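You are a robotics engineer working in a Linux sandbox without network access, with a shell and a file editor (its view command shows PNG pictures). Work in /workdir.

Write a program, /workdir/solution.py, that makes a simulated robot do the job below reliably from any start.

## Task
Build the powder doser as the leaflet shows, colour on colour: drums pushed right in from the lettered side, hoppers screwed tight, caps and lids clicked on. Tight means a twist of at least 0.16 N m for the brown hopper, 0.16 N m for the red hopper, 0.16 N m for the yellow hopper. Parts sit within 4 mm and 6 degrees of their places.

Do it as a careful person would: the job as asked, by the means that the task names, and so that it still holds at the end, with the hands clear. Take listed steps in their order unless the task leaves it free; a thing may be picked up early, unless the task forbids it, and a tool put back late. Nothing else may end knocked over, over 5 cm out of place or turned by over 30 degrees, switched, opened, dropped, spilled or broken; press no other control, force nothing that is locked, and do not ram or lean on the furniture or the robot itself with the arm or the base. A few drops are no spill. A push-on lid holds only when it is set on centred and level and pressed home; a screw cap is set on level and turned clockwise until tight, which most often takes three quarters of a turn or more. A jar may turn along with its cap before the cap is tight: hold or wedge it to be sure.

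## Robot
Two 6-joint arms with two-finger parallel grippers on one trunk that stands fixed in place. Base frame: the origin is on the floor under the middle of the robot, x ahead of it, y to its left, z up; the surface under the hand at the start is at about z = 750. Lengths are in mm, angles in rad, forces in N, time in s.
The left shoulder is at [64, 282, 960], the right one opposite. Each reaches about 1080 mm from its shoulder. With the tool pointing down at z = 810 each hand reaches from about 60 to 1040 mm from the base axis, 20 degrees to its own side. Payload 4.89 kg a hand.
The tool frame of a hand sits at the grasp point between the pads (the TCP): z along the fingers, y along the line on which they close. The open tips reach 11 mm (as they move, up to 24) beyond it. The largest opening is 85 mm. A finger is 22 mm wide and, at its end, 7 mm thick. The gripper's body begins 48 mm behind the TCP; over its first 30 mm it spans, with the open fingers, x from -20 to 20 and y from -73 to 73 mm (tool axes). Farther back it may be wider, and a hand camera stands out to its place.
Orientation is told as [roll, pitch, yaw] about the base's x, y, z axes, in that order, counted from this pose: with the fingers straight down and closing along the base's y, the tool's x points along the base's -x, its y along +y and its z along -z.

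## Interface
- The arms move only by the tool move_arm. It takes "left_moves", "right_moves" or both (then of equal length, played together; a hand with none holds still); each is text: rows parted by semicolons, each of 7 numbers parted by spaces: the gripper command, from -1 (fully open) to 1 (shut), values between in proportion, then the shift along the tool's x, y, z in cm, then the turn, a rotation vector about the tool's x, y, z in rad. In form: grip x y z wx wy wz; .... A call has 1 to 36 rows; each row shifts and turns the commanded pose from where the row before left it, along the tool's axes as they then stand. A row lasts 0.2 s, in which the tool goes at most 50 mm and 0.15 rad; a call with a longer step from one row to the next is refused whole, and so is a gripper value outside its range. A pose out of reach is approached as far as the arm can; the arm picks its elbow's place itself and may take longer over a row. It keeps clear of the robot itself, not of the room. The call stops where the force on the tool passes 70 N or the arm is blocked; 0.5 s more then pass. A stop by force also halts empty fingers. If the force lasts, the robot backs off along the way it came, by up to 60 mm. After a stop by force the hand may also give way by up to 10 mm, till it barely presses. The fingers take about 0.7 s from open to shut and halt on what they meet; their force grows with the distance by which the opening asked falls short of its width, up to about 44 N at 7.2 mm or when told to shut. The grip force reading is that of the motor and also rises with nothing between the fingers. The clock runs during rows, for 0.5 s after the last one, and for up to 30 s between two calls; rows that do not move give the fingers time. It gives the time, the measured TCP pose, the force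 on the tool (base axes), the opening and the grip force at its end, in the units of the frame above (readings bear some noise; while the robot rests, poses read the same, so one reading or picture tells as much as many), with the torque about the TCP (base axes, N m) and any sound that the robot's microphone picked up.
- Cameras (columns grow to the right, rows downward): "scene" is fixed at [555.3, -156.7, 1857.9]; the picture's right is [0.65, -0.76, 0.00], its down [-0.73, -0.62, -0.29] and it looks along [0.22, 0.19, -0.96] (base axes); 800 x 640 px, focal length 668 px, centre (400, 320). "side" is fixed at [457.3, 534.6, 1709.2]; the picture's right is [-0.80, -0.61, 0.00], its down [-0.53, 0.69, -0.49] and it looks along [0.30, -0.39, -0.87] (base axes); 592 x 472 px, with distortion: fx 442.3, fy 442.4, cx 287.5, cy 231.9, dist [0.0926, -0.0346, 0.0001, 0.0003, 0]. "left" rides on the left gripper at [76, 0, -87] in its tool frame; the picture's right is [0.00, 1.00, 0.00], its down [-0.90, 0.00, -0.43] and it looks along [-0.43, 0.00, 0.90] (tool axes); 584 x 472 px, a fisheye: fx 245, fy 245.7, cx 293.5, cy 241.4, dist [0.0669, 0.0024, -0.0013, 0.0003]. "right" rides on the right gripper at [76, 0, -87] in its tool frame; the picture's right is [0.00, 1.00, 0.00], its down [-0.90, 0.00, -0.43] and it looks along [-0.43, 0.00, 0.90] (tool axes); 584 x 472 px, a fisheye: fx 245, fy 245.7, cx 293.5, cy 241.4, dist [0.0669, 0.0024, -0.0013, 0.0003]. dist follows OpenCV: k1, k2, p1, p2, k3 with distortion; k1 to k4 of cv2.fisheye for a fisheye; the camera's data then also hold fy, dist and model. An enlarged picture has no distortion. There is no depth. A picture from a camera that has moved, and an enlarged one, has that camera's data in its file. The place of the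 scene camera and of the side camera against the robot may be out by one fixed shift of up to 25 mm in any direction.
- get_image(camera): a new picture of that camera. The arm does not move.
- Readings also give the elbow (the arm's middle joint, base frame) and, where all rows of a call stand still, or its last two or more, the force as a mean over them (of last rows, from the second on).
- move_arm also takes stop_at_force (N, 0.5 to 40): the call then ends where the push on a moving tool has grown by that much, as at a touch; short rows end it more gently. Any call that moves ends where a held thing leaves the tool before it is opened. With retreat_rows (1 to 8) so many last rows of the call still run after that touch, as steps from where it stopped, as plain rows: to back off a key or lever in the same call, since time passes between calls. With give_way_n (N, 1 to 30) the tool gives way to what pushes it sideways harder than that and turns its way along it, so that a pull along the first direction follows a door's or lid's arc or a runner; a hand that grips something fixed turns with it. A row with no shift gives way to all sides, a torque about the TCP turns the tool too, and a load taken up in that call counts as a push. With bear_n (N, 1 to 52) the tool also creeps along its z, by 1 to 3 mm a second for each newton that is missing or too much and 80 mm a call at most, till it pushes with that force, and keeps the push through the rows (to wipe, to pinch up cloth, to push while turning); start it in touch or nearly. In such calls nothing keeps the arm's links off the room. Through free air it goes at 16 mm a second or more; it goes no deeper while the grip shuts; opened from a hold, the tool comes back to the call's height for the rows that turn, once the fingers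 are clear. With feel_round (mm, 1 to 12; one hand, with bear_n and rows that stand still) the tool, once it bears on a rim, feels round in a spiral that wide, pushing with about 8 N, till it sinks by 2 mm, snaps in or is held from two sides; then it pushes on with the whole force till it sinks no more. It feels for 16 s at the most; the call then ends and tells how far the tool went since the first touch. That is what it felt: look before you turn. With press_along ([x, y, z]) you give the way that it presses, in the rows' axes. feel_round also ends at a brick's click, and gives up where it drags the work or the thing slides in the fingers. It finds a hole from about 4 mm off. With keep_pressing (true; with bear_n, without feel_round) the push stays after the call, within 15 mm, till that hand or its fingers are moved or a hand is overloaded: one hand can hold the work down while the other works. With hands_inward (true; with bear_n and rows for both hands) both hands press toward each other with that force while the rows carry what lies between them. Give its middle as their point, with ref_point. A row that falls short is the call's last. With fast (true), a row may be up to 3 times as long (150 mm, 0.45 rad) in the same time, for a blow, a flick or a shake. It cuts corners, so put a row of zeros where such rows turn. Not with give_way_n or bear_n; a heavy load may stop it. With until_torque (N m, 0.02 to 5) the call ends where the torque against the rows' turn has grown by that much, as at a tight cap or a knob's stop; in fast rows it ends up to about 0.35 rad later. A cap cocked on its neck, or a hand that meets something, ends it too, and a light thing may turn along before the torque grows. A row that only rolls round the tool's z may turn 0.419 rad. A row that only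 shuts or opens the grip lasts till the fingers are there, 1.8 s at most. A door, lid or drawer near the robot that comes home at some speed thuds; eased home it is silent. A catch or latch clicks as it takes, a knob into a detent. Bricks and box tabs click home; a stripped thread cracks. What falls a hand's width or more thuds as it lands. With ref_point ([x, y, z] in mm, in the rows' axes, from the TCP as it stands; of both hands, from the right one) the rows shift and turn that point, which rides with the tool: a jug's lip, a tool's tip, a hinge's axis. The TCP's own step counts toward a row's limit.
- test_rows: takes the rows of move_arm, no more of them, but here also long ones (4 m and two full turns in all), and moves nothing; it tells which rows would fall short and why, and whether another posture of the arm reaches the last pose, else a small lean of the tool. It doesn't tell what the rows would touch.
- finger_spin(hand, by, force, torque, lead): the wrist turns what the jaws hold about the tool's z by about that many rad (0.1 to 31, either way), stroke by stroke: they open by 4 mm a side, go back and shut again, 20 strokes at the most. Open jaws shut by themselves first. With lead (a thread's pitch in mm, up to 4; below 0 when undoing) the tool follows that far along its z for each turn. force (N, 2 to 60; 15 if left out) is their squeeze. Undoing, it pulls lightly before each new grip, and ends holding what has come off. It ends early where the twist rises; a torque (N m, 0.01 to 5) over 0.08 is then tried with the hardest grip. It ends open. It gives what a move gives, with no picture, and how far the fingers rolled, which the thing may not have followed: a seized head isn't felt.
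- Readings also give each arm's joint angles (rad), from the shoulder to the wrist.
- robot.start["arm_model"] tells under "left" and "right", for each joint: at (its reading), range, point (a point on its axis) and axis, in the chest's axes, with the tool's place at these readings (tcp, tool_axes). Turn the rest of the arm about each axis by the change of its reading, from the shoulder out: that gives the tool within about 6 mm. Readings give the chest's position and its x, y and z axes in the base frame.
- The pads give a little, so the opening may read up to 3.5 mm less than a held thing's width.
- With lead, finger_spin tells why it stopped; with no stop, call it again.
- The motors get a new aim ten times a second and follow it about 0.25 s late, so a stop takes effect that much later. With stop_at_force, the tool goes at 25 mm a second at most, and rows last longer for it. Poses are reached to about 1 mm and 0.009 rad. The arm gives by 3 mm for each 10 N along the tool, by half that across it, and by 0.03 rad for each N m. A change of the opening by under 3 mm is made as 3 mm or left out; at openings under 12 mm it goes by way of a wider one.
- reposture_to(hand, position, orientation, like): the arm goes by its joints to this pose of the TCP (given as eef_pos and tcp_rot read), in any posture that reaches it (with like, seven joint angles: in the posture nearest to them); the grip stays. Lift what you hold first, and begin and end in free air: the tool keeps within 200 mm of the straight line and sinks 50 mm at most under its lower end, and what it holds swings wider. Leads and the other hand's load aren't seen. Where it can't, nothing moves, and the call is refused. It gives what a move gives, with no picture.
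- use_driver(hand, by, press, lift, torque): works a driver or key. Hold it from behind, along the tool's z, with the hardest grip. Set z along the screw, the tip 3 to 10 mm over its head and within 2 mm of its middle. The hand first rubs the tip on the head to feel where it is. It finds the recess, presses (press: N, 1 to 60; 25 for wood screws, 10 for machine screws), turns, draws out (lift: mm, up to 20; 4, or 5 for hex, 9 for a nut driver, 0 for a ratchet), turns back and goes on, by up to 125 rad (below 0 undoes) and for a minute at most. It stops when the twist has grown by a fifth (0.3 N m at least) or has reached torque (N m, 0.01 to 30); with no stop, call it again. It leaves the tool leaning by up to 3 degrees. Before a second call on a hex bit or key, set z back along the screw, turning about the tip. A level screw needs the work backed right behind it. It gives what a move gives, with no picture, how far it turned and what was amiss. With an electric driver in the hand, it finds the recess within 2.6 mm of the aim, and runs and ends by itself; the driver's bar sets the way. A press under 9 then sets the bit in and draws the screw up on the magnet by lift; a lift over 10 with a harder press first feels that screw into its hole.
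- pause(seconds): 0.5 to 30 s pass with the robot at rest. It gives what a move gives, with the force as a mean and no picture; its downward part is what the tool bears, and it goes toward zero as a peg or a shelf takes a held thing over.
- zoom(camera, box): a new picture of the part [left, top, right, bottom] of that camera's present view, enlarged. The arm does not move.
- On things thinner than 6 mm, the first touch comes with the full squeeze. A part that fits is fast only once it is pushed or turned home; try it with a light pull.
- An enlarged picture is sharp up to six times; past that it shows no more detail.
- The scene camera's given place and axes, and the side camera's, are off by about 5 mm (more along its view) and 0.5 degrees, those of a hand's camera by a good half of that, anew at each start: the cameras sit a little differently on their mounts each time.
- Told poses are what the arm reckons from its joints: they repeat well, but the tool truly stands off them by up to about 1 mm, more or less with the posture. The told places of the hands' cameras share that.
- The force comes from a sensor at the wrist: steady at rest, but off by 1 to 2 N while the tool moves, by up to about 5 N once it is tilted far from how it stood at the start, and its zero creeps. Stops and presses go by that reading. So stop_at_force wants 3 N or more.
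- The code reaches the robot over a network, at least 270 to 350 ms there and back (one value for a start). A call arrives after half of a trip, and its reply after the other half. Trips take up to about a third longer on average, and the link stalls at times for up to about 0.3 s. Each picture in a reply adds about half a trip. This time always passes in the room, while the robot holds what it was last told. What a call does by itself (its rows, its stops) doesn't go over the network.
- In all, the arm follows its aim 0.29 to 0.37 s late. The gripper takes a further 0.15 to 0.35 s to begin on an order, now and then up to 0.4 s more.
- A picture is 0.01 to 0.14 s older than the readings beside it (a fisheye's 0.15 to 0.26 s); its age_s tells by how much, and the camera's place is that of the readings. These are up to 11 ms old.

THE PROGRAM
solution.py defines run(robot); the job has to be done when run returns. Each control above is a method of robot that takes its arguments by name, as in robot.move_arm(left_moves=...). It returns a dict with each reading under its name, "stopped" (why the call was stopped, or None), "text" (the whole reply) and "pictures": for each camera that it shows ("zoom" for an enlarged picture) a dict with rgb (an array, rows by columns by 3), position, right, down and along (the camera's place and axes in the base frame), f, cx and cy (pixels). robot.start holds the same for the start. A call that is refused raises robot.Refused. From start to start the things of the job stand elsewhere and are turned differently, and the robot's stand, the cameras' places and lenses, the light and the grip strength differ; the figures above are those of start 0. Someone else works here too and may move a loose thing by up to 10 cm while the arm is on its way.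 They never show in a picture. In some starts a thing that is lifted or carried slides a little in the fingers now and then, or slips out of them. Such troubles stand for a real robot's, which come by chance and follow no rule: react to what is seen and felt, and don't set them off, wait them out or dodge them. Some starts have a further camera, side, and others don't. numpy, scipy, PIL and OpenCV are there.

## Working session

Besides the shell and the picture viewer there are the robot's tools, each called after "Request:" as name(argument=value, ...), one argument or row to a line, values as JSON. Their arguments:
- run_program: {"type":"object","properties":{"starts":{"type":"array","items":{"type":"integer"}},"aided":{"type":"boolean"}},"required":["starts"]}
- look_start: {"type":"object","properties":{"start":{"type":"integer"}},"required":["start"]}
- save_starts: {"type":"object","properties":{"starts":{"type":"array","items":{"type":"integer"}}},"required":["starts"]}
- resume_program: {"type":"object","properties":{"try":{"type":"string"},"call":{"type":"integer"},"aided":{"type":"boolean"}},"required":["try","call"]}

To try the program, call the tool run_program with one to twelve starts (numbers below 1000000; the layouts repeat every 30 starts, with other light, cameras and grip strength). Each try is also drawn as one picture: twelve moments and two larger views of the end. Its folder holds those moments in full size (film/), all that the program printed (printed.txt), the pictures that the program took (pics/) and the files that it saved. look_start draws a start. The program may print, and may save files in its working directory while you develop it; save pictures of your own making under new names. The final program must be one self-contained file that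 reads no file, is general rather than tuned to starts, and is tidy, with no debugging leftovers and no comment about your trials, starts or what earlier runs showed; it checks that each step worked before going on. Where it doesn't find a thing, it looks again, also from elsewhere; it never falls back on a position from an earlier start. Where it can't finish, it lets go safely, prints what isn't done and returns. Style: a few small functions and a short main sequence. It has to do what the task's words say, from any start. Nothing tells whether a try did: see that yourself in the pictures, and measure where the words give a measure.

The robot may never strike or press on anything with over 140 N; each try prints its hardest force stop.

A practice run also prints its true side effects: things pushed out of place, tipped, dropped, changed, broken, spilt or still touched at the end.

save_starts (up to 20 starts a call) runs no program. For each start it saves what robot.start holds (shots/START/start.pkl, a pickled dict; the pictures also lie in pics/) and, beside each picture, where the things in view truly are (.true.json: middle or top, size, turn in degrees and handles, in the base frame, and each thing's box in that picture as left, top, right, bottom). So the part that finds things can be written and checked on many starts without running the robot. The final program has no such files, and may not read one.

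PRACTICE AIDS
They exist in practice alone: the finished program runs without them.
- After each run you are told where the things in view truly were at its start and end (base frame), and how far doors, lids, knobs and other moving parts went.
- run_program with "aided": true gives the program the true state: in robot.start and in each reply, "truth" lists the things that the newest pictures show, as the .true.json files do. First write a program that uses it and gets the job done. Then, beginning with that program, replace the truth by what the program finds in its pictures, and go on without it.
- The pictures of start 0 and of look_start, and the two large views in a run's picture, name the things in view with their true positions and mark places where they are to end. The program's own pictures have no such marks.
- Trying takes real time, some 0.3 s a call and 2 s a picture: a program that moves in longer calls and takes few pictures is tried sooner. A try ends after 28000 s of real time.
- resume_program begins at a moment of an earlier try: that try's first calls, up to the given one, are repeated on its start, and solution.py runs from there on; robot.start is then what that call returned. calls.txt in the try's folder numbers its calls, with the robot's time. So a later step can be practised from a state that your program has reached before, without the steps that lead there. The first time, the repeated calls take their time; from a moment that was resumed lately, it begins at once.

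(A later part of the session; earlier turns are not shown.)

```bash
cd /workdir; cat dev/src/40_vision.py dev/src/45_stereo.py dev/src/50_map.py
```

```text
# ---------------------------------------------------------------- seeing


TABLE = 750.0
AREA = (420, -660), (1160, 660)
PLAN_HEIGHT, PLAN_CELL, SLANTS = TABLE + 20, 2.0, 8
# Middle and spread of log(red / green), log(green / blue) and log(brightness), with white at 0.
PAINTS = {"slate": ((0.0, 0.0, -0.8), (0.1, 0.1, 0.35)), "beech": ((0.25, 0.38, -0.25), (0.08, 0.12, 0.45)),
          "white": ((0.02, 0.04, -0.1), (0.08, 0.1, 0.6)), "black": ((0.03, 0.03, -1.4), (0.13, 0.15, 0.4)),
          "brown": ((0.43, 0.3, -0.8), (0.14, 0.15, 0.5)), "red": ((1.0, 0.14, -0.4), (0.28, 0.16, 0.7)),
          "yellow": ((0.17, 1.15, -0.2), (0.13, 0.38, 0.7))}


def likeness(colours, paint):
    """How well colours agree with a paint, from 0 to 1."""
    r, g, b = np.moveaxis(np.log(colours + 0.02), -1, 0)
    tones = r - g, g - b, np.maximum(r, np.maximum(g, b))
    return np.exp(-0.5 * sum(((tone - middle) / spread) ** 2 for tone, middle, spread in zip(tones, *PAINTS[paint])))


def camera_pose(picture):
    axes = np.c_[picture["right"], picture["down"], picture["along"]]
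    return pose(picture["position"], Rotation.from_matrix(axes).as_matrix())


def sample(image, pixels):
    if not len(pixels):
        return np.zeros(pixels.shape[:-1] + image.shape[2:], np.float32)
    maps = pixels.reshape(len(pixels), -1, 2).astype(np.float32)
    found = cv2.remap(image, maps, None, cv2.INTER_LINEAR, borderMode=cv2.BORDER_CONSTANT)
    return found.reshape(pixels.shape[:-1] + image.shape[2:]).astype(np.float32)


class Camera:
    """A hand camera: its place on the gripper as told, the correction found for that, its colour cast."""

    def __init__(self, told):
        self.told, self.fix, self.cast = told, np.eye(4), np.ones(3)

    @property
    def mount(self):
        return self.told @ self.fix

    def balance(self, views):
        """Takes the colour cast from the bright parts of its views."""
        colours = np.vstack([view.image[::8, ::8].reshape(-1, 3) / view.white for view in views])
        bright = colours[colours.min(1) > 0.6]
        self.cast = np.median(bright / bright.max(1, keepdims=True), 0)


class View:
    """A picture from a hand camera, with the gripper masked out."""

    def __init__(self, picture, camera, gap):
        self.camera, self.told = camera, camera_pose(picture)
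        self.f, self.centre = picture["f"], np.array([picture["cx"], picture["cy"]]) - 0.5
        self.image = cv2.GaussianBlur(picture["rgb"].astype(np.uint16) * 256, (0, 0), 0.8)
        self.free = np.zeros(self.image.shape[:2], np.uint8)
        self.free[3:-3, 3:-3] = 1
        tool = self.told @ inv(camera.told)
        for low, high in [*hand_boxes(gap)[:8], np.array([(-20, -42, -100), (20, 42, -54)])]:
            self.blank(apply(tool, grid(*np.c_[low - 1.5, high + 1.5])))
        self.white = np.percentile(self.image[::6, ::6].max(-1), 85)
        self.screens = []

    def blank(self, points):
        """Leaves out the part of the picture that these points span."""
        cv2.fillConvexPoly(self.free, cv2.convexHull(self.project(points).clip(-9999, 9999).astype(np.int32)), 0)

    def behind(self, screens):
        """The same view, knowing of solids that may stand in the way."""
        view = copy(self)
        view.screens = screens
        vars(view).pop("plan", None)
        return view

    @property
    def pose(self):
        return self.told @ self.camera.fix

    @property
    def eye(self):
        return self.pose[:3, 3]

    def project(self, points):
        p = apply(inv(self.pose), points)
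        return self.f * p[..., :2] / np.maximum(p[..., 2:], 1) + self.centre

    def sees(self, points):
        seen = sample(self.free, self.project(points)) > 0
        for solid, T in self.screens:
            seen[seen] = ~solid.hides(apply(inv(T), points[seen]), apply(inv(T), self.eye))
        return seen

    def colours(self, points):
        """Colours at points, with white at about 1."""
        return sample(self.image, self.project(points)) / (self.white * self.camera.cast).astype(np.float32)

    def flatten(self, points):
        """Where the rays through points meet the level plane of the plan."""
        eye = self.eye
        return eye[:2] + (points[..., :2] - eye[:2]) * (eye[2] - PLAN_HEIGHT) / (eye[2] - points[..., 2:])

    def level(self, image, corner, cell, shape, height):
        """The image as it would lie on a level plane; rows go along x."""
        K = np.array([[self.f, 0, self.centre[0]], [0, self.f, self.centre[1]], [0, 0, 1]])
        plane = np.array([[0, cell, corner[0]], [cell, 0, corner[1]], [0, 0, height], [0, 0, 1]])
        return cv2.warpPerspective(image, K @ inv(self.pose)[:3] @ plane, tuple(map(int, shape[::-1])),
                                   flags=cv2.INTER_LINEAR | cv2.WARP_INVERSE_MAP)

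    @cached_property
    def plan(self):
        """The picture laid flat, as maps of edges by their slant and of paints; and the maps' corner."""
        rays = np.c_[(grid(*[(0, len(self.free))] * 2) - self.centre) / self.f, np.ones(4)] @ self.pose[:3, :3].T
        rays[:, 2] = np.minimum(rays[:, 2], -0.6 * norm(rays[:, :2], axis=1))
        ground = self.flatten(self.eye + rays)
        where = ground.min(0), PLAN_CELL / 2, np.ceil(np.ptp(ground, axis=0) / PLAN_CELL) * 2, PLAN_HEIGHT
        blur = 0.4 * self.f / (self.eye[2] - PLAN_HEIGHT)
        image = cv2.GaussianBlur(self.image, (0, 0), blur) if blur > 0.8 else self.image
        colours = self.level(image, *where) / (self.white * self.camera.cast).astype(np.float32)
        free = cv2.erode(self.level(self.free, *where), np.ones((5, 5)), borderValue=0)
        logs = np.log(colours + 0.15)
        gx, gy = (cv2.Sobel(logs, -1, *order, scale=1 / 8) for order in ((0, 1), (1, 0)))
        xx, yy, xy = (np.einsum("ijk,ijk->ij", a, b) for a, b in ((gx, gx), (gy, gy), (gx, gy)))
        sharp = np.maximum(xx + yy - cv2.blur(xx + yy, (5, 5)), 0)
        strength = free * sharp / (sharp + 0.025 ** 2)
        slant = np.arctan2(-2 * xy, yy - xx + 1e-12)
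        maps = [2 * cv2.GaussianBlur(strength * (np.cos(slant - a) + 0.3 * np.cos(2 * (slant - a))), (0, 0), 2.0)
                [::2, ::2] for a in around(SLANTS).astype(np.float32)]
        maps += [free[::2, ::2] * likeness(colours[::2, ::2], paint) for paint in PAINTS]
        return np.pad((np.clip(maps, -1, 1) * 100).astype(np.int8), [(0, 0), (1, 1), (1, 1)]), where[0] - PLAN_CELL

    def hints(self, paint, point, radius):
        """Whether there is some of a paint, and something with edges, round a point."""
        maps, corner = self.plan
        (i, j), (k, l) = ((self.flatten(point) - corner + [[-radius], [radius]]) / PLAN_CELL).clip(0).astype(int)
        window = maps[:, i:k, j:l]
        return min(np.sum(window[SLANTS + list(PAINTS).index(paint)] > 50), np.sum(window[:SLANTS] > 35) / 3) > 20

    def match(self, solid, paint, turns, spots):
        """How well the solid suits the picture at each spot (rows) in each turn (columns)."""
        maps, corner = self.plan
        middle = spots.mean(0)
        placed = pose(middle) @ turns
        points, tangents, faces = solid.sketches(apply(inv(placed), self.eye[None])[:, 0])
        edges = self.flatten(apply(placed, points))
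        slants = np.rint(heading(self.flatten(apply(placed, points + tangents)) - edges) * SLANTS / np.pi) % SLANTS
        layers = np.c_[slants, np.full(faces.shape[:2], SLANTS + list(PAINTS).index(paint))].astype(int)
        cells = np.rint((np.hstack([edges, self.flatten(apply(placed, faces))]) - corner) / PLAN_CELL).astype(int)
        steps = np.rint((self.flatten(spots + placed[0, :3, :3] @ solid.middle + turns[0, :3, 3])
                         - self.flatten(apply(placed[0], solid.middle))) / PLAN_CELL).astype(int)
        low, high = cells.min((0, 1)) + steps.min(0), cells.max((0, 1)) + steps.max(0) + 1
        rows, columns = (np.arange(a, b).clip(0, n - 1) for a, b, n in zip(low, high, maps.shape[1:]))
        window = maps[:, rows[:, None], columns]
        strides = np.array([len(columns), 1])
        index = (layers * window[0].size + (cells - low) @ strides)[..., None] + steps @ strides
        values = window.ravel().take(index)
        return values[:, :48].sum(1, dtype=np.int16).T / 4800, values[:, 48:].sum(1, dtype=np.int16).T / 1600

    def edges_near(self, points, tangents, reach):
        """For each model edge point: the way across it, how far that way a pictured edge lies, its strength."""
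        rays = points - self.eye
        across = unit(np.cross(rays, tangents))
        pixel = np.median(rays @ self.pose[:3, 2]) / self.f
        width = max(reach, 2 * pixel)
        step = max(pixel / 2, width / 16)
        offsets = step * np.arange(-int(width / step) - 2, int(width / step) + 3)
        middle = self.project(points)
        sideways, along = ((self.project(points + 0.1 * v) - middle) * 10 for v in (across, tangents))
        strip = middle[:, None] + offsets[:, None] * sideways[:, None]
        colours = sum(sample(self.image, strip + k * 2 * unit(along)[:, None]) for k in (-1, 0, 1)) / (3 * self.white)
        slope = norm(colours[:, 2:] - colours[:, :-2], axis=-1) / (colours[:, 1:-1].mean(-1) + 0.15)
        before, here, after = slope[:, :-2], slope[:, 1:-1], slope[:, 2:]
        strength = ((here > before) & (here >= after)) * here ** 2 / (here ** 2 + 0.04 ** 2)
        best = np.arange(len(points)), (strength * np.exp(-1.4 * (offsets[2:-2] / width) ** 2)).argmax(1)
        fraction = (before - after)[best] / np.minimum(2 * (before - 2 * here + after)[best], -1e-6)
        seen = (sample(self.free, strip[:, [0, -1]]) > 0).all(1)
        return across, offsets[2:-2][best[1]] + step * fraction.clip(-1, 1), strength[best] * seen, width


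def outline(solid, T, view):
    """The solid's edges that the view can see, in the solid's own frame."""
    eye = apply(inv(T), view.eye)
    points, tangents = solid.seen_edges(eye, 3 * norm(eye - solid.middle) / view.f)
    seen = view.sees(apply(T, points + 1.5 * unit(eye - points))) & (angle_between(tangents, points - eye) > 0.2)
    return points[seen], tangents[seen]


def misfit(solid, T, view, edges, reach):
    """Weighted offsets of pictured edges from the model's, with the points and ways that they act along."""
    points = apply(T, edges[0])
    across, offset, strength, width = view.edges_near(points, edges[1] @ T[:3, :3].T, reach)
    weight = np.sqrt(strength / (1 + (2.5 * offset / width) ** 2))
    return points, across * weight[:, None], offset * weight


def nudge(twist, about):
    """The motion by a shift and a turn (in mm at 30 mm from the point `about`)."""
    return pose(about + twist[:3]) @ turn(twist[3:], 1 / 30) @ pose(-about)


def levers(points, ways, about):
    return np.c_[ways, np.cross(points - about, ways) / 30]


def springs(shifts, turns, R=np.eye(3)):
    """How stiffly a fit is tied to its guess, along and about the axes R."""
    axes = np.kron(np.eye(2), R)
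    return axes @ np.diag([*shifts, *turns]) @ axes.T


def fit(solid, guess, views, reaches=(3, 2, 1.2, 0.7), stiffness=np.eye(6) * 0.1):
    """Moves a solid from a guess until its edges lie on those in the pictures."""
    T, moved = guess, np.zeros(6)
    for reach in reaches:
        outlines = [(view, outline(solid, T, view)) for view in views]
        for _ in range(2):
            middle = apply(T, solid.middle)
            H, b = stiffness + np.eye(6), -stiffness @ moved
            for points, ways, offsets in (misfit(solid, T, v, e, reach) for v, e in outlines if len(e[0]) > 5):
                J = levers(points, ways, middle)
                H, b = H + J.T @ J, b + J.T @ offsets
            twist = np.linalg.solve(H, b)
            T, moved = nudge(twist, middle) @ T, moved + twist
    return T


def support(solid, T, views):
    """How well the pictures bear out each of the solid's visible edge points, from 0 to 1."""
    shares = [np.zeros(10)]
    for view in views:
        points, tangents = outline(solid, T, view)
        if len(points) > 5:
            _, offset, strength, width = view.edges_near(apply(T, points), tangents @ T[:3, :3].T, 1.2)
            shares.append(strength * np.exp(-(2 * offset / width) ** 2))
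    return np.concatenate(shares)


def calibrate(camera, solid, T, views):
    """Finds the camera's true place on its gripper from views of one solid; returns the solid's pose."""
    for reach in (5, 4, 3, 2, 1.2, 0.7, 0.5):
        outlines = [(view, outline(solid, T, view)) for view in views]
        for _ in range(3):
            middle = apply(T, solid.middle)
            H, b = np.eye(12), np.zeros(12)
            for view, edges in outlines:
                points, ways, offsets = misfit(solid, T, view, edges, reach)
                own = levers(apply(inv(view.pose), points), ways @ view.pose[:3, :3], 0)
                J = np.c_[levers(points, ways, middle), -own]
                H, b = H + J.T @ J, b + J.T @ offsets
            twist = np.linalg.solve(H, b)
            T, camera.fix = nudge(twist[:6], middle) @ T, camera.fix @ nudge(twist[6:], np.zeros(3))
    return T


def best_views(views, point, solid, count):
    """The views that would best show a solid at a point: all of it, large, and from above."""
    ball = point + min(0.7 * solid.radius, 60) * np.vstack([np.eye(3), -np.eye(3), np.zeros(3)])
    rated = [(v.sees(ball).mean() ** 3 * v.f * (v.eye - point)[2] / norm(v.eye - point) ** 2, v) for v in views]
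    rated.sort(key=lambda pair: -pair[0])
    return [view for rating, view in rated[:count] if rating > 0.25 * rated[0][0]]


def painted(solid, paint, T, views):
    """The share of the solid's visible faces that show its paint."""
    shares = [np.zeros(3)]
    for view in views:
        points = apply(T, solid.seen_skin(apply(inv(T), view.eye), 80))
        shares.append(likeness(view.colours(points), paint)[view.sees(points)])
    return np.concatenate(shares).mean()


def tilted(solid, T):
    """A pose tipped every way, by as much as lifts the solid's rim 10 mm, or by 0.28 at the most."""
    middle = pose(apply(T, solid.middle))
    hull = apply(inv(middle) @ T, solid.hull)
    axes = [turn(Z, a)[:3, 0] for a in around(8) + heading(T[:3, 1])]
    return [middle @ turn(axis, min(0.28, 10 / np.cross(axis, hull)[:, 2].max())) @ inv(middle) @ T for axis in axes]


def best_match(solid, paint, turns, spots, views):
    edges, faces = np.mean([view.match(solid, paint, turns, spots) for view in views], 0)
    scores = (edges + 0.03) * (faces + 0.1)
    spot, k = np.unravel_index(scores.argmax(), scores.shape)
    return scores[spot, k], pose(spots[spot]) @ turns[k]


def rate(solid, paint, T, views):
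    return support(solid, T, views).mean() * np.sqrt(painted(solid, paint, T, views))


def trust(part, T, views):
    """How well pictures bear out a part at a pose: mostly by its edges, as sheen can hide its paint."""
    colour = min(4 * painted(part.solid, part.paint, T, views), 1)
    return support(part.solid, T, views).mean() * np.sqrt(colour) / (0.75 if part.solid.glass else 1)


def merit(solid, paint, T, views):
    """Like the rating, but it gains by explaining more of the pictures."""
    shares = support(solid, T, views)
    return shares.sum() * np.sqrt(painted(solid, paint, T, views) / len(shares))


def rematch(solid, paint, guess, views):
    """The best match near a rough pose."""
    middle = apply(guess, solid.middle)
    spots = middle + grid(*[range(-6, 7, 2)] * 2, range(-9, 10, 3))
    turns = [turn(Z, k * 3 / solid.radius) @ pose(-middle) @ guess for k in (-1, 0, 1)]
    return best_match(solid, paint, np.array(turns), spots, views)


def polish(kind, paint, guess, views, rounds=3):
    """The best pose near a guess and its rating; tries the part's twins, tilts and other heights too."""
    solid = kind.solid

    def likeliest(starts, count):
        return [T for _, T in sorted((rematch(solid, paint, T, views) for T in starts), key=lambda m: -m[0])[:count]]

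    def best_fit(starts):
        fits = [fit(solid, T, views, (3, 1.5, 0.8)) for T in starts]
        return max(((merit(solid, paint, T, views), T) for T in fits), key=lambda pair: pair[0])

    best, T = best_fit([guess] + likeliest([guess @ twin for twin in kind.twins], 1))
    for _ in range(rounds):
        middle = pose(apply(T, solid.middle))
        level = min(kind.turns, key=lambda rest: norm(rest[2, :3] - T[2, :3]))
        starts = [shift(z=dz) @ middle @ swing(T[:3, :3] @ level[2, :3], Z) @ inv(middle) @ T
                  for dz in (-5, 5)]
        starts += likeliest([T @ twin for twin in kind.twins[1:]], 2)
        starts += likeliest([tipped for U in [T] + starts[2:3] for tipped in tilted(solid, U)], 3)
        score, found = best_fit(starts)
        if score > best:
            T = found
        if score < 1.03 * best:
            break
        best = score
    return rate(solid, paint, T, views), T


def leading(solid, rated, count):
    """The best of some rated poses that lie apart."""
    kept = []
    for rating, T in sorted(rated, key=lambda pair: -pair[0]):
        if len(kept) < count and all(norm(apply(T - U, solid.middle)) > 12 for _, U in kept):
            kept.append((rating, T))
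    return kept


def sightings(kind, paint, views, low, high, count):
    """Rated poses at which the views show such a part within a rectangle of the table, best first."""
    solid = kind.solid
    tile = grid(*[spaced(-24, 24, 4)] * 2, (-20, -9))
    rough = []
    for middle in grid(spaced(low[0], high[0], 48), spaced(low[1], high[1], 48), [PLAN_HEIGHT]):
        near = best_views(views, middle, solid, 4)
        if near and np.mean([view.hints(paint, middle, 20 + solid.radius / 2) for view in near]) >= 0.5:
            rough.append(best_match(solid, paint, kind.turns, tile + middle, near))
    found = leading(solid, rough, 8 * count)
    for keep, refine in ((3 * count + 1, partial(rematch, solid, paint)),
                         (count + 2, partial(polish, kind, paint, rounds=0)), (count + 2, partial(polish, kind, paint))):
        rated = []
        for _, guess in found:
            near = best_views(views, apply(guess, solid.middle), solid, 4) or views[:1]
            rating, T = refine(guess, near)
            rated.append((rating * min(len(near) / 3, 1), T))
        found = leading(solid, rated, keep)
    return found


def grain(view):
    """A small copy of a view that keeps only its local contrast, and the power of that."""
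    small = cv2.resize(view.image, None, fx=0.25, fy=0.25, interpolation=cv2.INTER_AREA) / view.white
    logs = np.log(small + 0.15).astype(np.float32)
    detail = logs - cv2.GaussianBlur(logs, (0, 0), 2.0)
    power = cv2.blur(np.sum(detail ** 2, -1), (5, 5)) + 0.0008
    return np.dstack([detail, power]) * cv2.erode(view.free, np.ones((17, 17)), borderValue=1)[2::4, 2::4, None]


def sweep(view, others, grains):
    """Points in a view's pictured edges, at the heights where the other views agree with it."""
    def lens(v, z):
        K = np.array([[v.f, 0, v.centre[0] - 1.5], [0, v.f, v.centre[1] - 1.5], [0, 0, 4]])
        return K @ inv(v.pose)[:3] @ np.array([[1, 0, 0], [0, 1, 0], [0, 0, z], [0, 0, 1]])

    own, heights, scores = grains[view], np.arange(TABLE - 30, TABLE + 280, 5.0), []
    for z in heights:
        seen = [cv2.warpPerspective(grains[v], lens(view, z) @ inv(lens(v, z)), own.shape[1::-1]) for v in others]
        alike = [cv2.blur(cv2.transform(own * s, np.array([[2.0, 2, 2, 0]])), (5, 5)) / (own[..., 3] + s[..., 3] + 1e-4)
                 for s in seen]
        scores.append(np.sort(alike, 0)[-3:].mean(0))
    scores = np.array(scores)
    level, best = scores.argmax(0), scores.max(0)
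    rival = np.where(np.abs(np.arange(len(heights))[:, None, None] - level) > 3, scores, 0).max(0)
    slope = sum(np.sum(np.gradient(own[..., :3], axis=k) ** 2, -1) for k in (0, 1))
    rows, columns = np.nonzero((best > 0.4) & (best > rival + 0.1) & (slope > cv2.blur(slope, (5, 5))))
    rays = np.c_[(np.c_[columns, rows] * 4 + 1.5 - view.centre) / view.f, np.ones(len(rows))] @ view.pose[:3, :3].T
    return view.eye + rays * ((heights[level[rows, columns]] - view.eye[2]) / rays[:, 2])[:, None]


def stereo(views, known):
    """Points on whatever stands on the table, apart from the known points, where several views agree on them."""
    grains = {view: grain(view) for view in views}
    clouds = [sweep(view, sorted(views, key=lambda v: norm(v.eye - view.eye))[1:6], grains) for view in views]
    points = np.vstack(clouds)
    votes = sum(np.isfinite(cKDTree(cloud).query(points, distance_upper_bound=6)[0]) for cloud in clouds if len(cloud))
    flat = [1, 1, 0.4]
    points = points[(votes >= 2) & (cKDTree(known * flat).query(points * flat, distance_upper_bound=9)[0] > 8)]
    tree = cKDTree(points)
    near, far = (tree.query_ball_point(points, radius, return_length=True) for radius in (8, 25))
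    return points[(near >= 6) & (far >= 50)]


# ---------------------------------------------------------------- the table


class Relief:
    """A map of heights, and the risk of being at a place near them."""

    CORNER, CELL, SHAPE = np.array([250.0, -850.0]), 2.0, (550, 850)
    # Room kept sideways, room kept above, and the cost of having less.
    MARGINS = ((2, 1.0, 12.0), (4, 2.5, 1.2), (10, 2.5, 0.4), (20, -25.0, 0.4))

    def __init__(self, heights):
        self.heights, self.wider = heights, {}

    @classmethod
    def cells(cls, points):
        index = np.clip(np.rint((points[..., :2] - cls.CORNER) / cls.CELL), 0, np.subtract(cls.SHAPE, 1)).astype(int)
        return index[..., 0], index[..., 1]

    @classmethod
    def of(cls, points):
        heights = np.zeros(cls.SHAPE, np.float32)
        np.maximum.at(heights, cls.cells(points), points[:, 2])
        return cls(heights)

    def grown(self, radius):
        if radius not in self.wider:
            size = 2 * int(radius / self.CELL) + 1
            shape = cv2.MORPH_ELLIPSE if radius < 12 else cv2.MORPH_RECT
            self.wider[radius] = cv2.dilate(self.heights, cv2.getStructuringElement(shape, (size, size)))
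        return self.wider[radius]

    def depth(self, points, radius):
        """How far the deepest of some points lies below the heights within a radius of it."""
        return (self.grown(radius)[self.cells(points)] - points[..., 2]).max(-1)

    def risk(self, points):
        cells, z = self.cells(points), points[..., 2]
        depths = [((self.grown(radius)[cells] - z).max(-1) + room, cost) for radius, room, cost in self.MARGINS]
        return sum(cost * np.clip(depth / 3, 0, 1) for depth, cost in depths) + np.maximum(depths[0][0], 0)


def blanked(view, parts):
    view = view.behind([])
    view.free = view.free.copy()
    for part in parts:
        if view.sees(part.hull[::9]).any():
            view.blank(part.hull[::3])
    return view


def behind(heights):
    """What may stand unseen behind tall things: they are taken to go on rising."""
    tall = cv2.morphologyEx(np.where(heights > TABLE + 90, heights, 0), cv2.MORPH_OPEN, np.ones((1, 7)))
    for _ in range(60):
        tall[1:] = np.maximum(tall[1:], (tall[:-1] + 2 * Relief.CELL) * (tall[:-1] > 0))
    return np.minimum(tall, TABLE + 280)


def chart(views, parts):
    """The relief of all but the parts, and where the table top is bare."""
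    views = [blanked(view, parts) for view in views]
    bare, board = np.zeros((2, *Relief.SHAPE), np.float32)
    for view in views:
        where = Relief.CORNER, Relief.CELL, Relief.SHAPE, TABLE + 6
        colours = view.level(view.image, *where) / (view.white * view.camera.cast).astype(np.float32)
        free = view.level(cv2.erode(view.free, np.ones((5, 5))), *where)
        bare += free * likeness(colours, "white")
        board += free * likeness(colours, "beech")
    lead = cv2.GaussianBlur(board - bare, (0, 0), 0.7) + 0.03 * cv2.GaussianBlur(board - bare, (0, 0), 8)
    cloud = stereo(views, np.vstack([part.hull for part in parts]))
    things = cv2.morphologyEx(Relief.of(cloud).heights, cv2.MORPH_CLOSE, np.ones((5, 5)))
    things[things < TABLE + 18] = 0
    heights = np.maximum(np.maximum(things, behind(things)), TABLE + 10 * (lead > 0)).astype(np.float32)
    return heights, (lead < -0.3) & (heights == TABLE)
```

```bash
cd /workdir; cat dev/src/55_bench.py
```

```text
# ---------------------------------------------------------------- getting about

CLEAR = 50.0  # how far the hand stands off before and after a touch
WORST = 25.0


class Bench:
    """The table with the kit on it, and the two arms that work there."""

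    def __init__(self, robot):
        self.arms = left, right = Arm(robot, "left"), Arm(robot, "right")
        left.other, right.other = right, left
        self.parts, self.refusal = kit(), robot.Refused
        self.plinth, self.bridge = (part for part in self.parts if part.kind in (PLINTH, BRIDGE))
        self.ground, self.bare = np.full(Relief.SHAPE, TABLE, np.float32), np.zeros(Relief.SHAPE, bool)
        self.shunned = []  # tool poses at which the hand met something

    def others(self, *parts):
        return [part for part in self.parts if part.pose is not None and part not in parts]

    def heights(self, *without):
        """The heights of the parts that lie about or are built in."""
        hulls = [part.hull for part in self.others(*without, *(arm.load for arm in self.arms))]
        return Relief.of(np.vstack([np.zeros(3), *hulls]))

    def relief(self, *without):
        return Relief(np.maximum(self.ground, self.heights(*without).heights))

    def arm_near(self, point):
        return self.arms[int(point[1] < 0)]

    def put(self, part, T):
        """Notes a part's pose; what is built on it goes along."""
        for guest in self.parts:
            if guest.host is part and guest.built:
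                self.put(guest, T @ inv(part.pose) @ guest.pose)
        part.pose = T


def links_depth(posture, relief):
    return relief.depth(posture.links - posture.radii[:, None] * Z, 40)


def effort(bench, arm, tools, widths, relief, clear=CLEAR):
    """How unwelcome it is to bring the hand to each of these poses and away again (inf: impossible)."""
    shape, tools = tools.shape[:-2], tools.reshape(-1, 4, 4)
    widths = np.broadcast_to(widths, shape).ravel()
    postures = arm.posture(np.array([tools, tools @ shift(z=-clear), shift(z=0.8 * clear) @ tools]))
    cost = (postures.strain + np.maximum(links_depth(postures, relief), 0) / 5).max(0)
    cost += lean(tools) ** 2 + (np.maximum(-arm.side * tools[:, 1, 3], 0) / 250) ** 2
    for shunned in bench.shunned:
        cost += 2.0 * (norm((tools - shunned)[:, :3] @ [[60, 0], [0, 0], [0, 60], [1, 1]], axis=(1, 2)) < 40)
    cost[(cost > 8) | (lean(tools) > 1.15)] = np.inf
    for width in np.unique(widths):
        points = np.vstack([hand_points(float(width)), hand_points(float(width))[::3] - 30 * Z])
        open_ = np.flatnonzero(np.isfinite(cost) & (widths == width))
        for batch in np.array_split(open_, len(open_) // 150 + 1):
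            cost[batch] += relief.risk(apply(tools[batch], points))
    return cost.reshape(shape)


def easiest(cost):
    """The index of the least cost."""
    index = np.unravel_index(np.argmin(cost), cost.shape)
    if cost[index] > WORST:
        raise Mishap("there is no safe way to get at it")
    return index


def route_cost(arm, route, points, relief):
    way = [arm.between(a, b, spaced(0, 1, 30 / max(stride(a, b), 1))) for a, b in zip(route, route[1:])]
    weights = np.concatenate([np.full(len(w), stride(a, b) / len(w)) for w, a, b in zip(way, route, route[1:])])
    way = np.vstack(way)
    posture, swept = arm.posture(way), apply(way, points)
    depths = relief.depth(swept, 20) + 20, 10 * (relief.depth(swept, 4) + 3), 5 * links_depth(posture, relief)
    return weights @ (1 + np.minimum(posture.strain, 1000) + np.maximum(depths, 0).sum(0) / 2)


def travel(bench, arm, goal):
    """Takes the hand and its load to a goal, over and round what stands in the way."""
    if not arm.other.staying and stride(arm.other.pose, arm.other.rest) > 30 and goal is not arm.rest:
        travel(bench, arm.other, arm.other.rest)
    relief, points = bench.relief(), hand_points(float(round(max(arm.gap, arm.opening))))[::2]
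    if arm.load:
        points = np.vstack([points, apply(inv(arm.grip), arm.load.solid.hull[::7])])
    routes = [[arm.pose, *(shift(min(near - T[0, 3], 0), 0, max(high - T[2, 3], 0)) @ T for T in (arm.pose, goal)), goal]
              for near, high in product((2000, 860, 740, 600), (0, 900, 950, 1000, 1060, 1130))]
    route = min(routes, key=lambda route: route_cost(arm, route, points, relief))
    arm.go(*(T for T, after in zip(route[1:], route[2:]) if min(stride(T, after), stride(T, arm.pose)) > 1), goal)


# ---------------------------------------------------------------- finding the parts

AIMS = np.array([aimed(yaw, *tilt) for yaw in around(12)
                 for tilt in [(0, 0), *product((0.3, 0.6, 0.85), (-1.4, -0.7, 0, 0.7, 1.4))]])
SURE, FAIR, POOR = 0.52, 0.42, 0.33  # degrees of trust
RESTING = springs((0.1, 0.1, 10), (300, 300, 1))


def window(arm, half, up):
    """Two points that span a square window of the hand camera's view."""
    return apply(arm.pose @ arm.camera.mount, 100 * np.array([(half, half - up, 1), (-half, -half - up, 1)]))


def facing(arm, aims, point, distance, ahead):
    """Tool poses that have a point in the camera's sight; `ahead` moves it toward the fingers' line."""
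    mount = arm.camera.mount
    return pose(point) @ aims @ pose(-mount[:3, 3] - distance * unit(mount[:3, 2] + ahead * Z))


def overview(bench, offset=0.0):
    """Pictures of the whole table, each arm taking its half."""
    views = []
    for arm in bench.arms:
        arm.opening = WIDEST
        travel(bench, arm, arm.rest)
    for arm in bench.arms:
        columns, own = [(525, 0.25), (375, 0.12), (225, 0), (75, 0)], []
        for x, forward in ((560, 0), (690, 0), (800, 0.15), (900, 0.45)):
            for y, outward in columns:
                tilt = np.array([forward, arm.side * outward])
                travel(bench, arm, shift(x - offset, arm.side * (y - offset), 1050) @ aimed(0, norm(tilt), heading(tilt)))
                own.append(arm.picture(window(arm, 0.58, 0.16), 0))
            columns.reverse()
        arm.camera.balance(own)
        views += own
    return views


def adjust_camera(bench, arm, views):
    """Calibrates an arm's camera on the plinth."""
    plinth = bench.plinth
    views = [v for v in views if v.camera is arm.camera and v.sees(plinth.hull).mean() > 0.3]
    for yaw in (0, 1.4, 0.7, -0.7, -1.4):
        aims = np.array([aimed(yaw, tilt, -0.4 * arm.side) for tilt in np.arange(0.35 * (abs(yaw) == 0.7), 1, 0.1)])
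        tools = facing(arm, aims, plinth.middle + 60 * arm.side * Y, 240, 1)
        tool = tools[np.argmin(np.maximum(arm.posture(tools).strain, 0.6))]
        travel(bench, arm, tool)
        views.append(arm.picture(window(arm, 0.42, 0.2), 0))
    plinth.pose = calibrate(arm.camera, plinth.solid, plinth.pose, views)
    arm.go(shift(z=100) @ arm.pose, arm.rest)


def unexplained(bench, part, T):
    """Whether a sighting of a part lies clear of the other parts."""
    hull = apply(T, part.solid.hull)
    return np.mean(bench.heights(part).grown(2)[Relief.cells(hull)] > hull[:, 2] - 1) < 0.4


def survey(bench):
    """Finds all parts, and charts what else stands on the table."""
    for offset in (0, 40):
        views = overview(bench, offset)
        found = sightings(PLINTH, bench.plinth.paint, views, *AREA, 1)
        if found and found[0][0] > 0.2:
            break
    else:
        raise Mishap("the plinth is not to be seen")
    bench.plinth.pose = found[0][1]
    for arm in bench.arms:
        adjust_camera(bench, arm, views)
    views = [view.behind([]) for view in views]
    for kind in (BRIDGE, POST, CUP, HOUSING, HOPPER, LID, DRUM, CAP):
        for paint in dict.fromkeys(part.paint for part in bench.parts if part.kind is kind):
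            alike = sorted((p for p in bench.parts if (p.kind, p.paint) == (kind, paint)), key=lambda p: p.station)
            found = [T for _, T in sightings(kind, paint, views, *AREA, len(alike)) if unexplained(bench, alike[0], T)]
            for part, T in zip(alike, sorted(found[:len(alike)], key=lambda T: T[1, 3])):
                part.pose = T
    bench.ground, bench.bare = chart(views, bench.others())
    return True


def look(bench, arm, point, radius, earlier):
    """A picture of a ball of space, from a side that the earlier ones have not shown."""
    relief, distance = bench.relief(), 170 + 0.9 * radius
    tools = facing(arm, AIMS, point, distance, 0.3)
    rays = unit((tools @ arm.camera.mount)[:, :3, 3] - point)
    sight = point + rays[:, None] * np.linspace(min(radius, 60), distance, 20)[:, None]
    cost = effort(bench, arm, tools, WIDEST, relief, 10) + 4 * (angle_between(rays, Z) - 0.55) ** 2
    cost += np.clip(relief.depth(sight, 4) / 10, 0, 3) + 0.1 * abs(arm.posture(tools).roll - arm.posture(arm.pose).roll)
    cost += sum(3 * np.exp(-(angle_between(rays, view.eye - point) / 0.6) ** 2) for view in earlier)
    arm.opening = WIDEST
    travel(bench, arm, tools[easiest(cost)])
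    return arm.picture(point + radius * Solid.OUTLOOKS)


def screened(bench, part, view):
    """The view, knowing of the other parts that may hide some of this one."""
    sight = np.linspace(part.middle, view.eye, 12)
    return view.behind([(other.solid, other.pose) for other in bench.others(part)
                        if norm(sight - other.middle, axis=1).min() < other.solid.radius + part.solid.radius])


def refit(bench, part, views):
    """Corrects the pose of a part that has stayed where it was; false if the views do not bear that out."""
    guess = levelled(part.pose, part.solid.middle) if part.home else part.pose
    if part.built and len(support(part.solid, guess, views)) < 70:
        return True
    T = fit(part.solid, guess, views, (4, 2.5, 1.5, 1, 0.7), RESTING)
    part.doubted = trust(part, T, views) < POOR or stride(T, guess) > 12
    if not part.doubted:
        bench.put(part, T)
    return not part.doubted


def glance(bench, arm, part, spot):
    """Takes a last look at a part round one spot of it, from where the hand stands."""
    hull = part.hull[norm(part.hull - spot, axis=1) < 110]
    if not refit(bench, part, [screened(bench, part, arm.picture(hull))]):
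        raise Mishap(f"the {part} is not where it was")


def unmistakable(part, T, views):
    """Whether the views tell a pose from those twins of it that matter."""
    rivals = [T @ twin for twin in part.kind.twins if norm(rotvec(twin)) > 0.8]
    merits = [merit(part.solid, part.paint, U, views) for U in [T] + rivals]
    return merits[0] > 1.03 * max(merits[1:], default=0)


def examine(bench, part):
    """Looks closely at the place where a part is thought to be; gives the trust in the best pose there, and that."""
    arm, views = bench.arm_near(part.middle), []
    while len(views) < 4:
        views.append(look(bench, arm, part.middle, part.solid.radius, views))
        if len(views) < 2:
            continue
        if part.built and part.host:
            refit(bench, part.host, [screened(bench, part.host, view) for view in views])
        seen = [screened(bench, part, view) for view in views]
        T = fit(part.solid, part.pose, seen)
        if part.built and trust(part, T, seen) > SURE and part.kind is not HOUSING:
            break
        T = polish(part.kind, part.paint, T, seen)[1]
        if trust(part, T, seen) < POOR or unmistakable(part, T, seen):
            break
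    return trust(part, T, seen), T


def search(bench, part):
    """Places where a missing part may be: first round where it was, then all over the table."""
    if part.pose is not None:
        point, views = np.r_[part.middle[:2], PLAN_HEIGHT], []
        for _ in range(4):
            views.append(look(bench, bench.arm_near(point), point, 140 + part.solid.radius / 3, views))
        yield sightings(part.kind, part.paint, views, point[:2] - 145, point[:2] + 145, 2)
    yield sightings(part.kind, part.paint, overview(bench, 40), *AREA, 3)


def locate(bench, part):
    """Finds out just where a part is."""
    found = [(0, None) if part.pose is None else examine(bench, part)]
    if found[0][0] < (FAIR if part.built else SURE):
        for places in search(bench, part):
            before = part.pose
            for T in [T for rating, T in places if rating > 0.1 and unexplained(bench, part, T)][:2]:
                part.pose = T
                found.append(examine(bench, part))
                if found[-1][0] > SURE:
                    break
            part.pose = before
            if max(score for score, _ in found) > (SURE if part.doubted else FAIR):
                break
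    score, T = max(found, key=lambda pair: pair[0])
    part.doubted = score < POOR
    if part.doubted:
        raise Mishap(f"the {part} is not to be seen")
    bench.put(part, T)
    if part.host:
        part.built = part.built and part.entered
    if not part.built:
        under = Relief.of(part.hull).grown(8) > 0
        bench.ground[under] = np.minimum(bench.ground[under], max(part.hull[:, 2].min(), TABLE))
```

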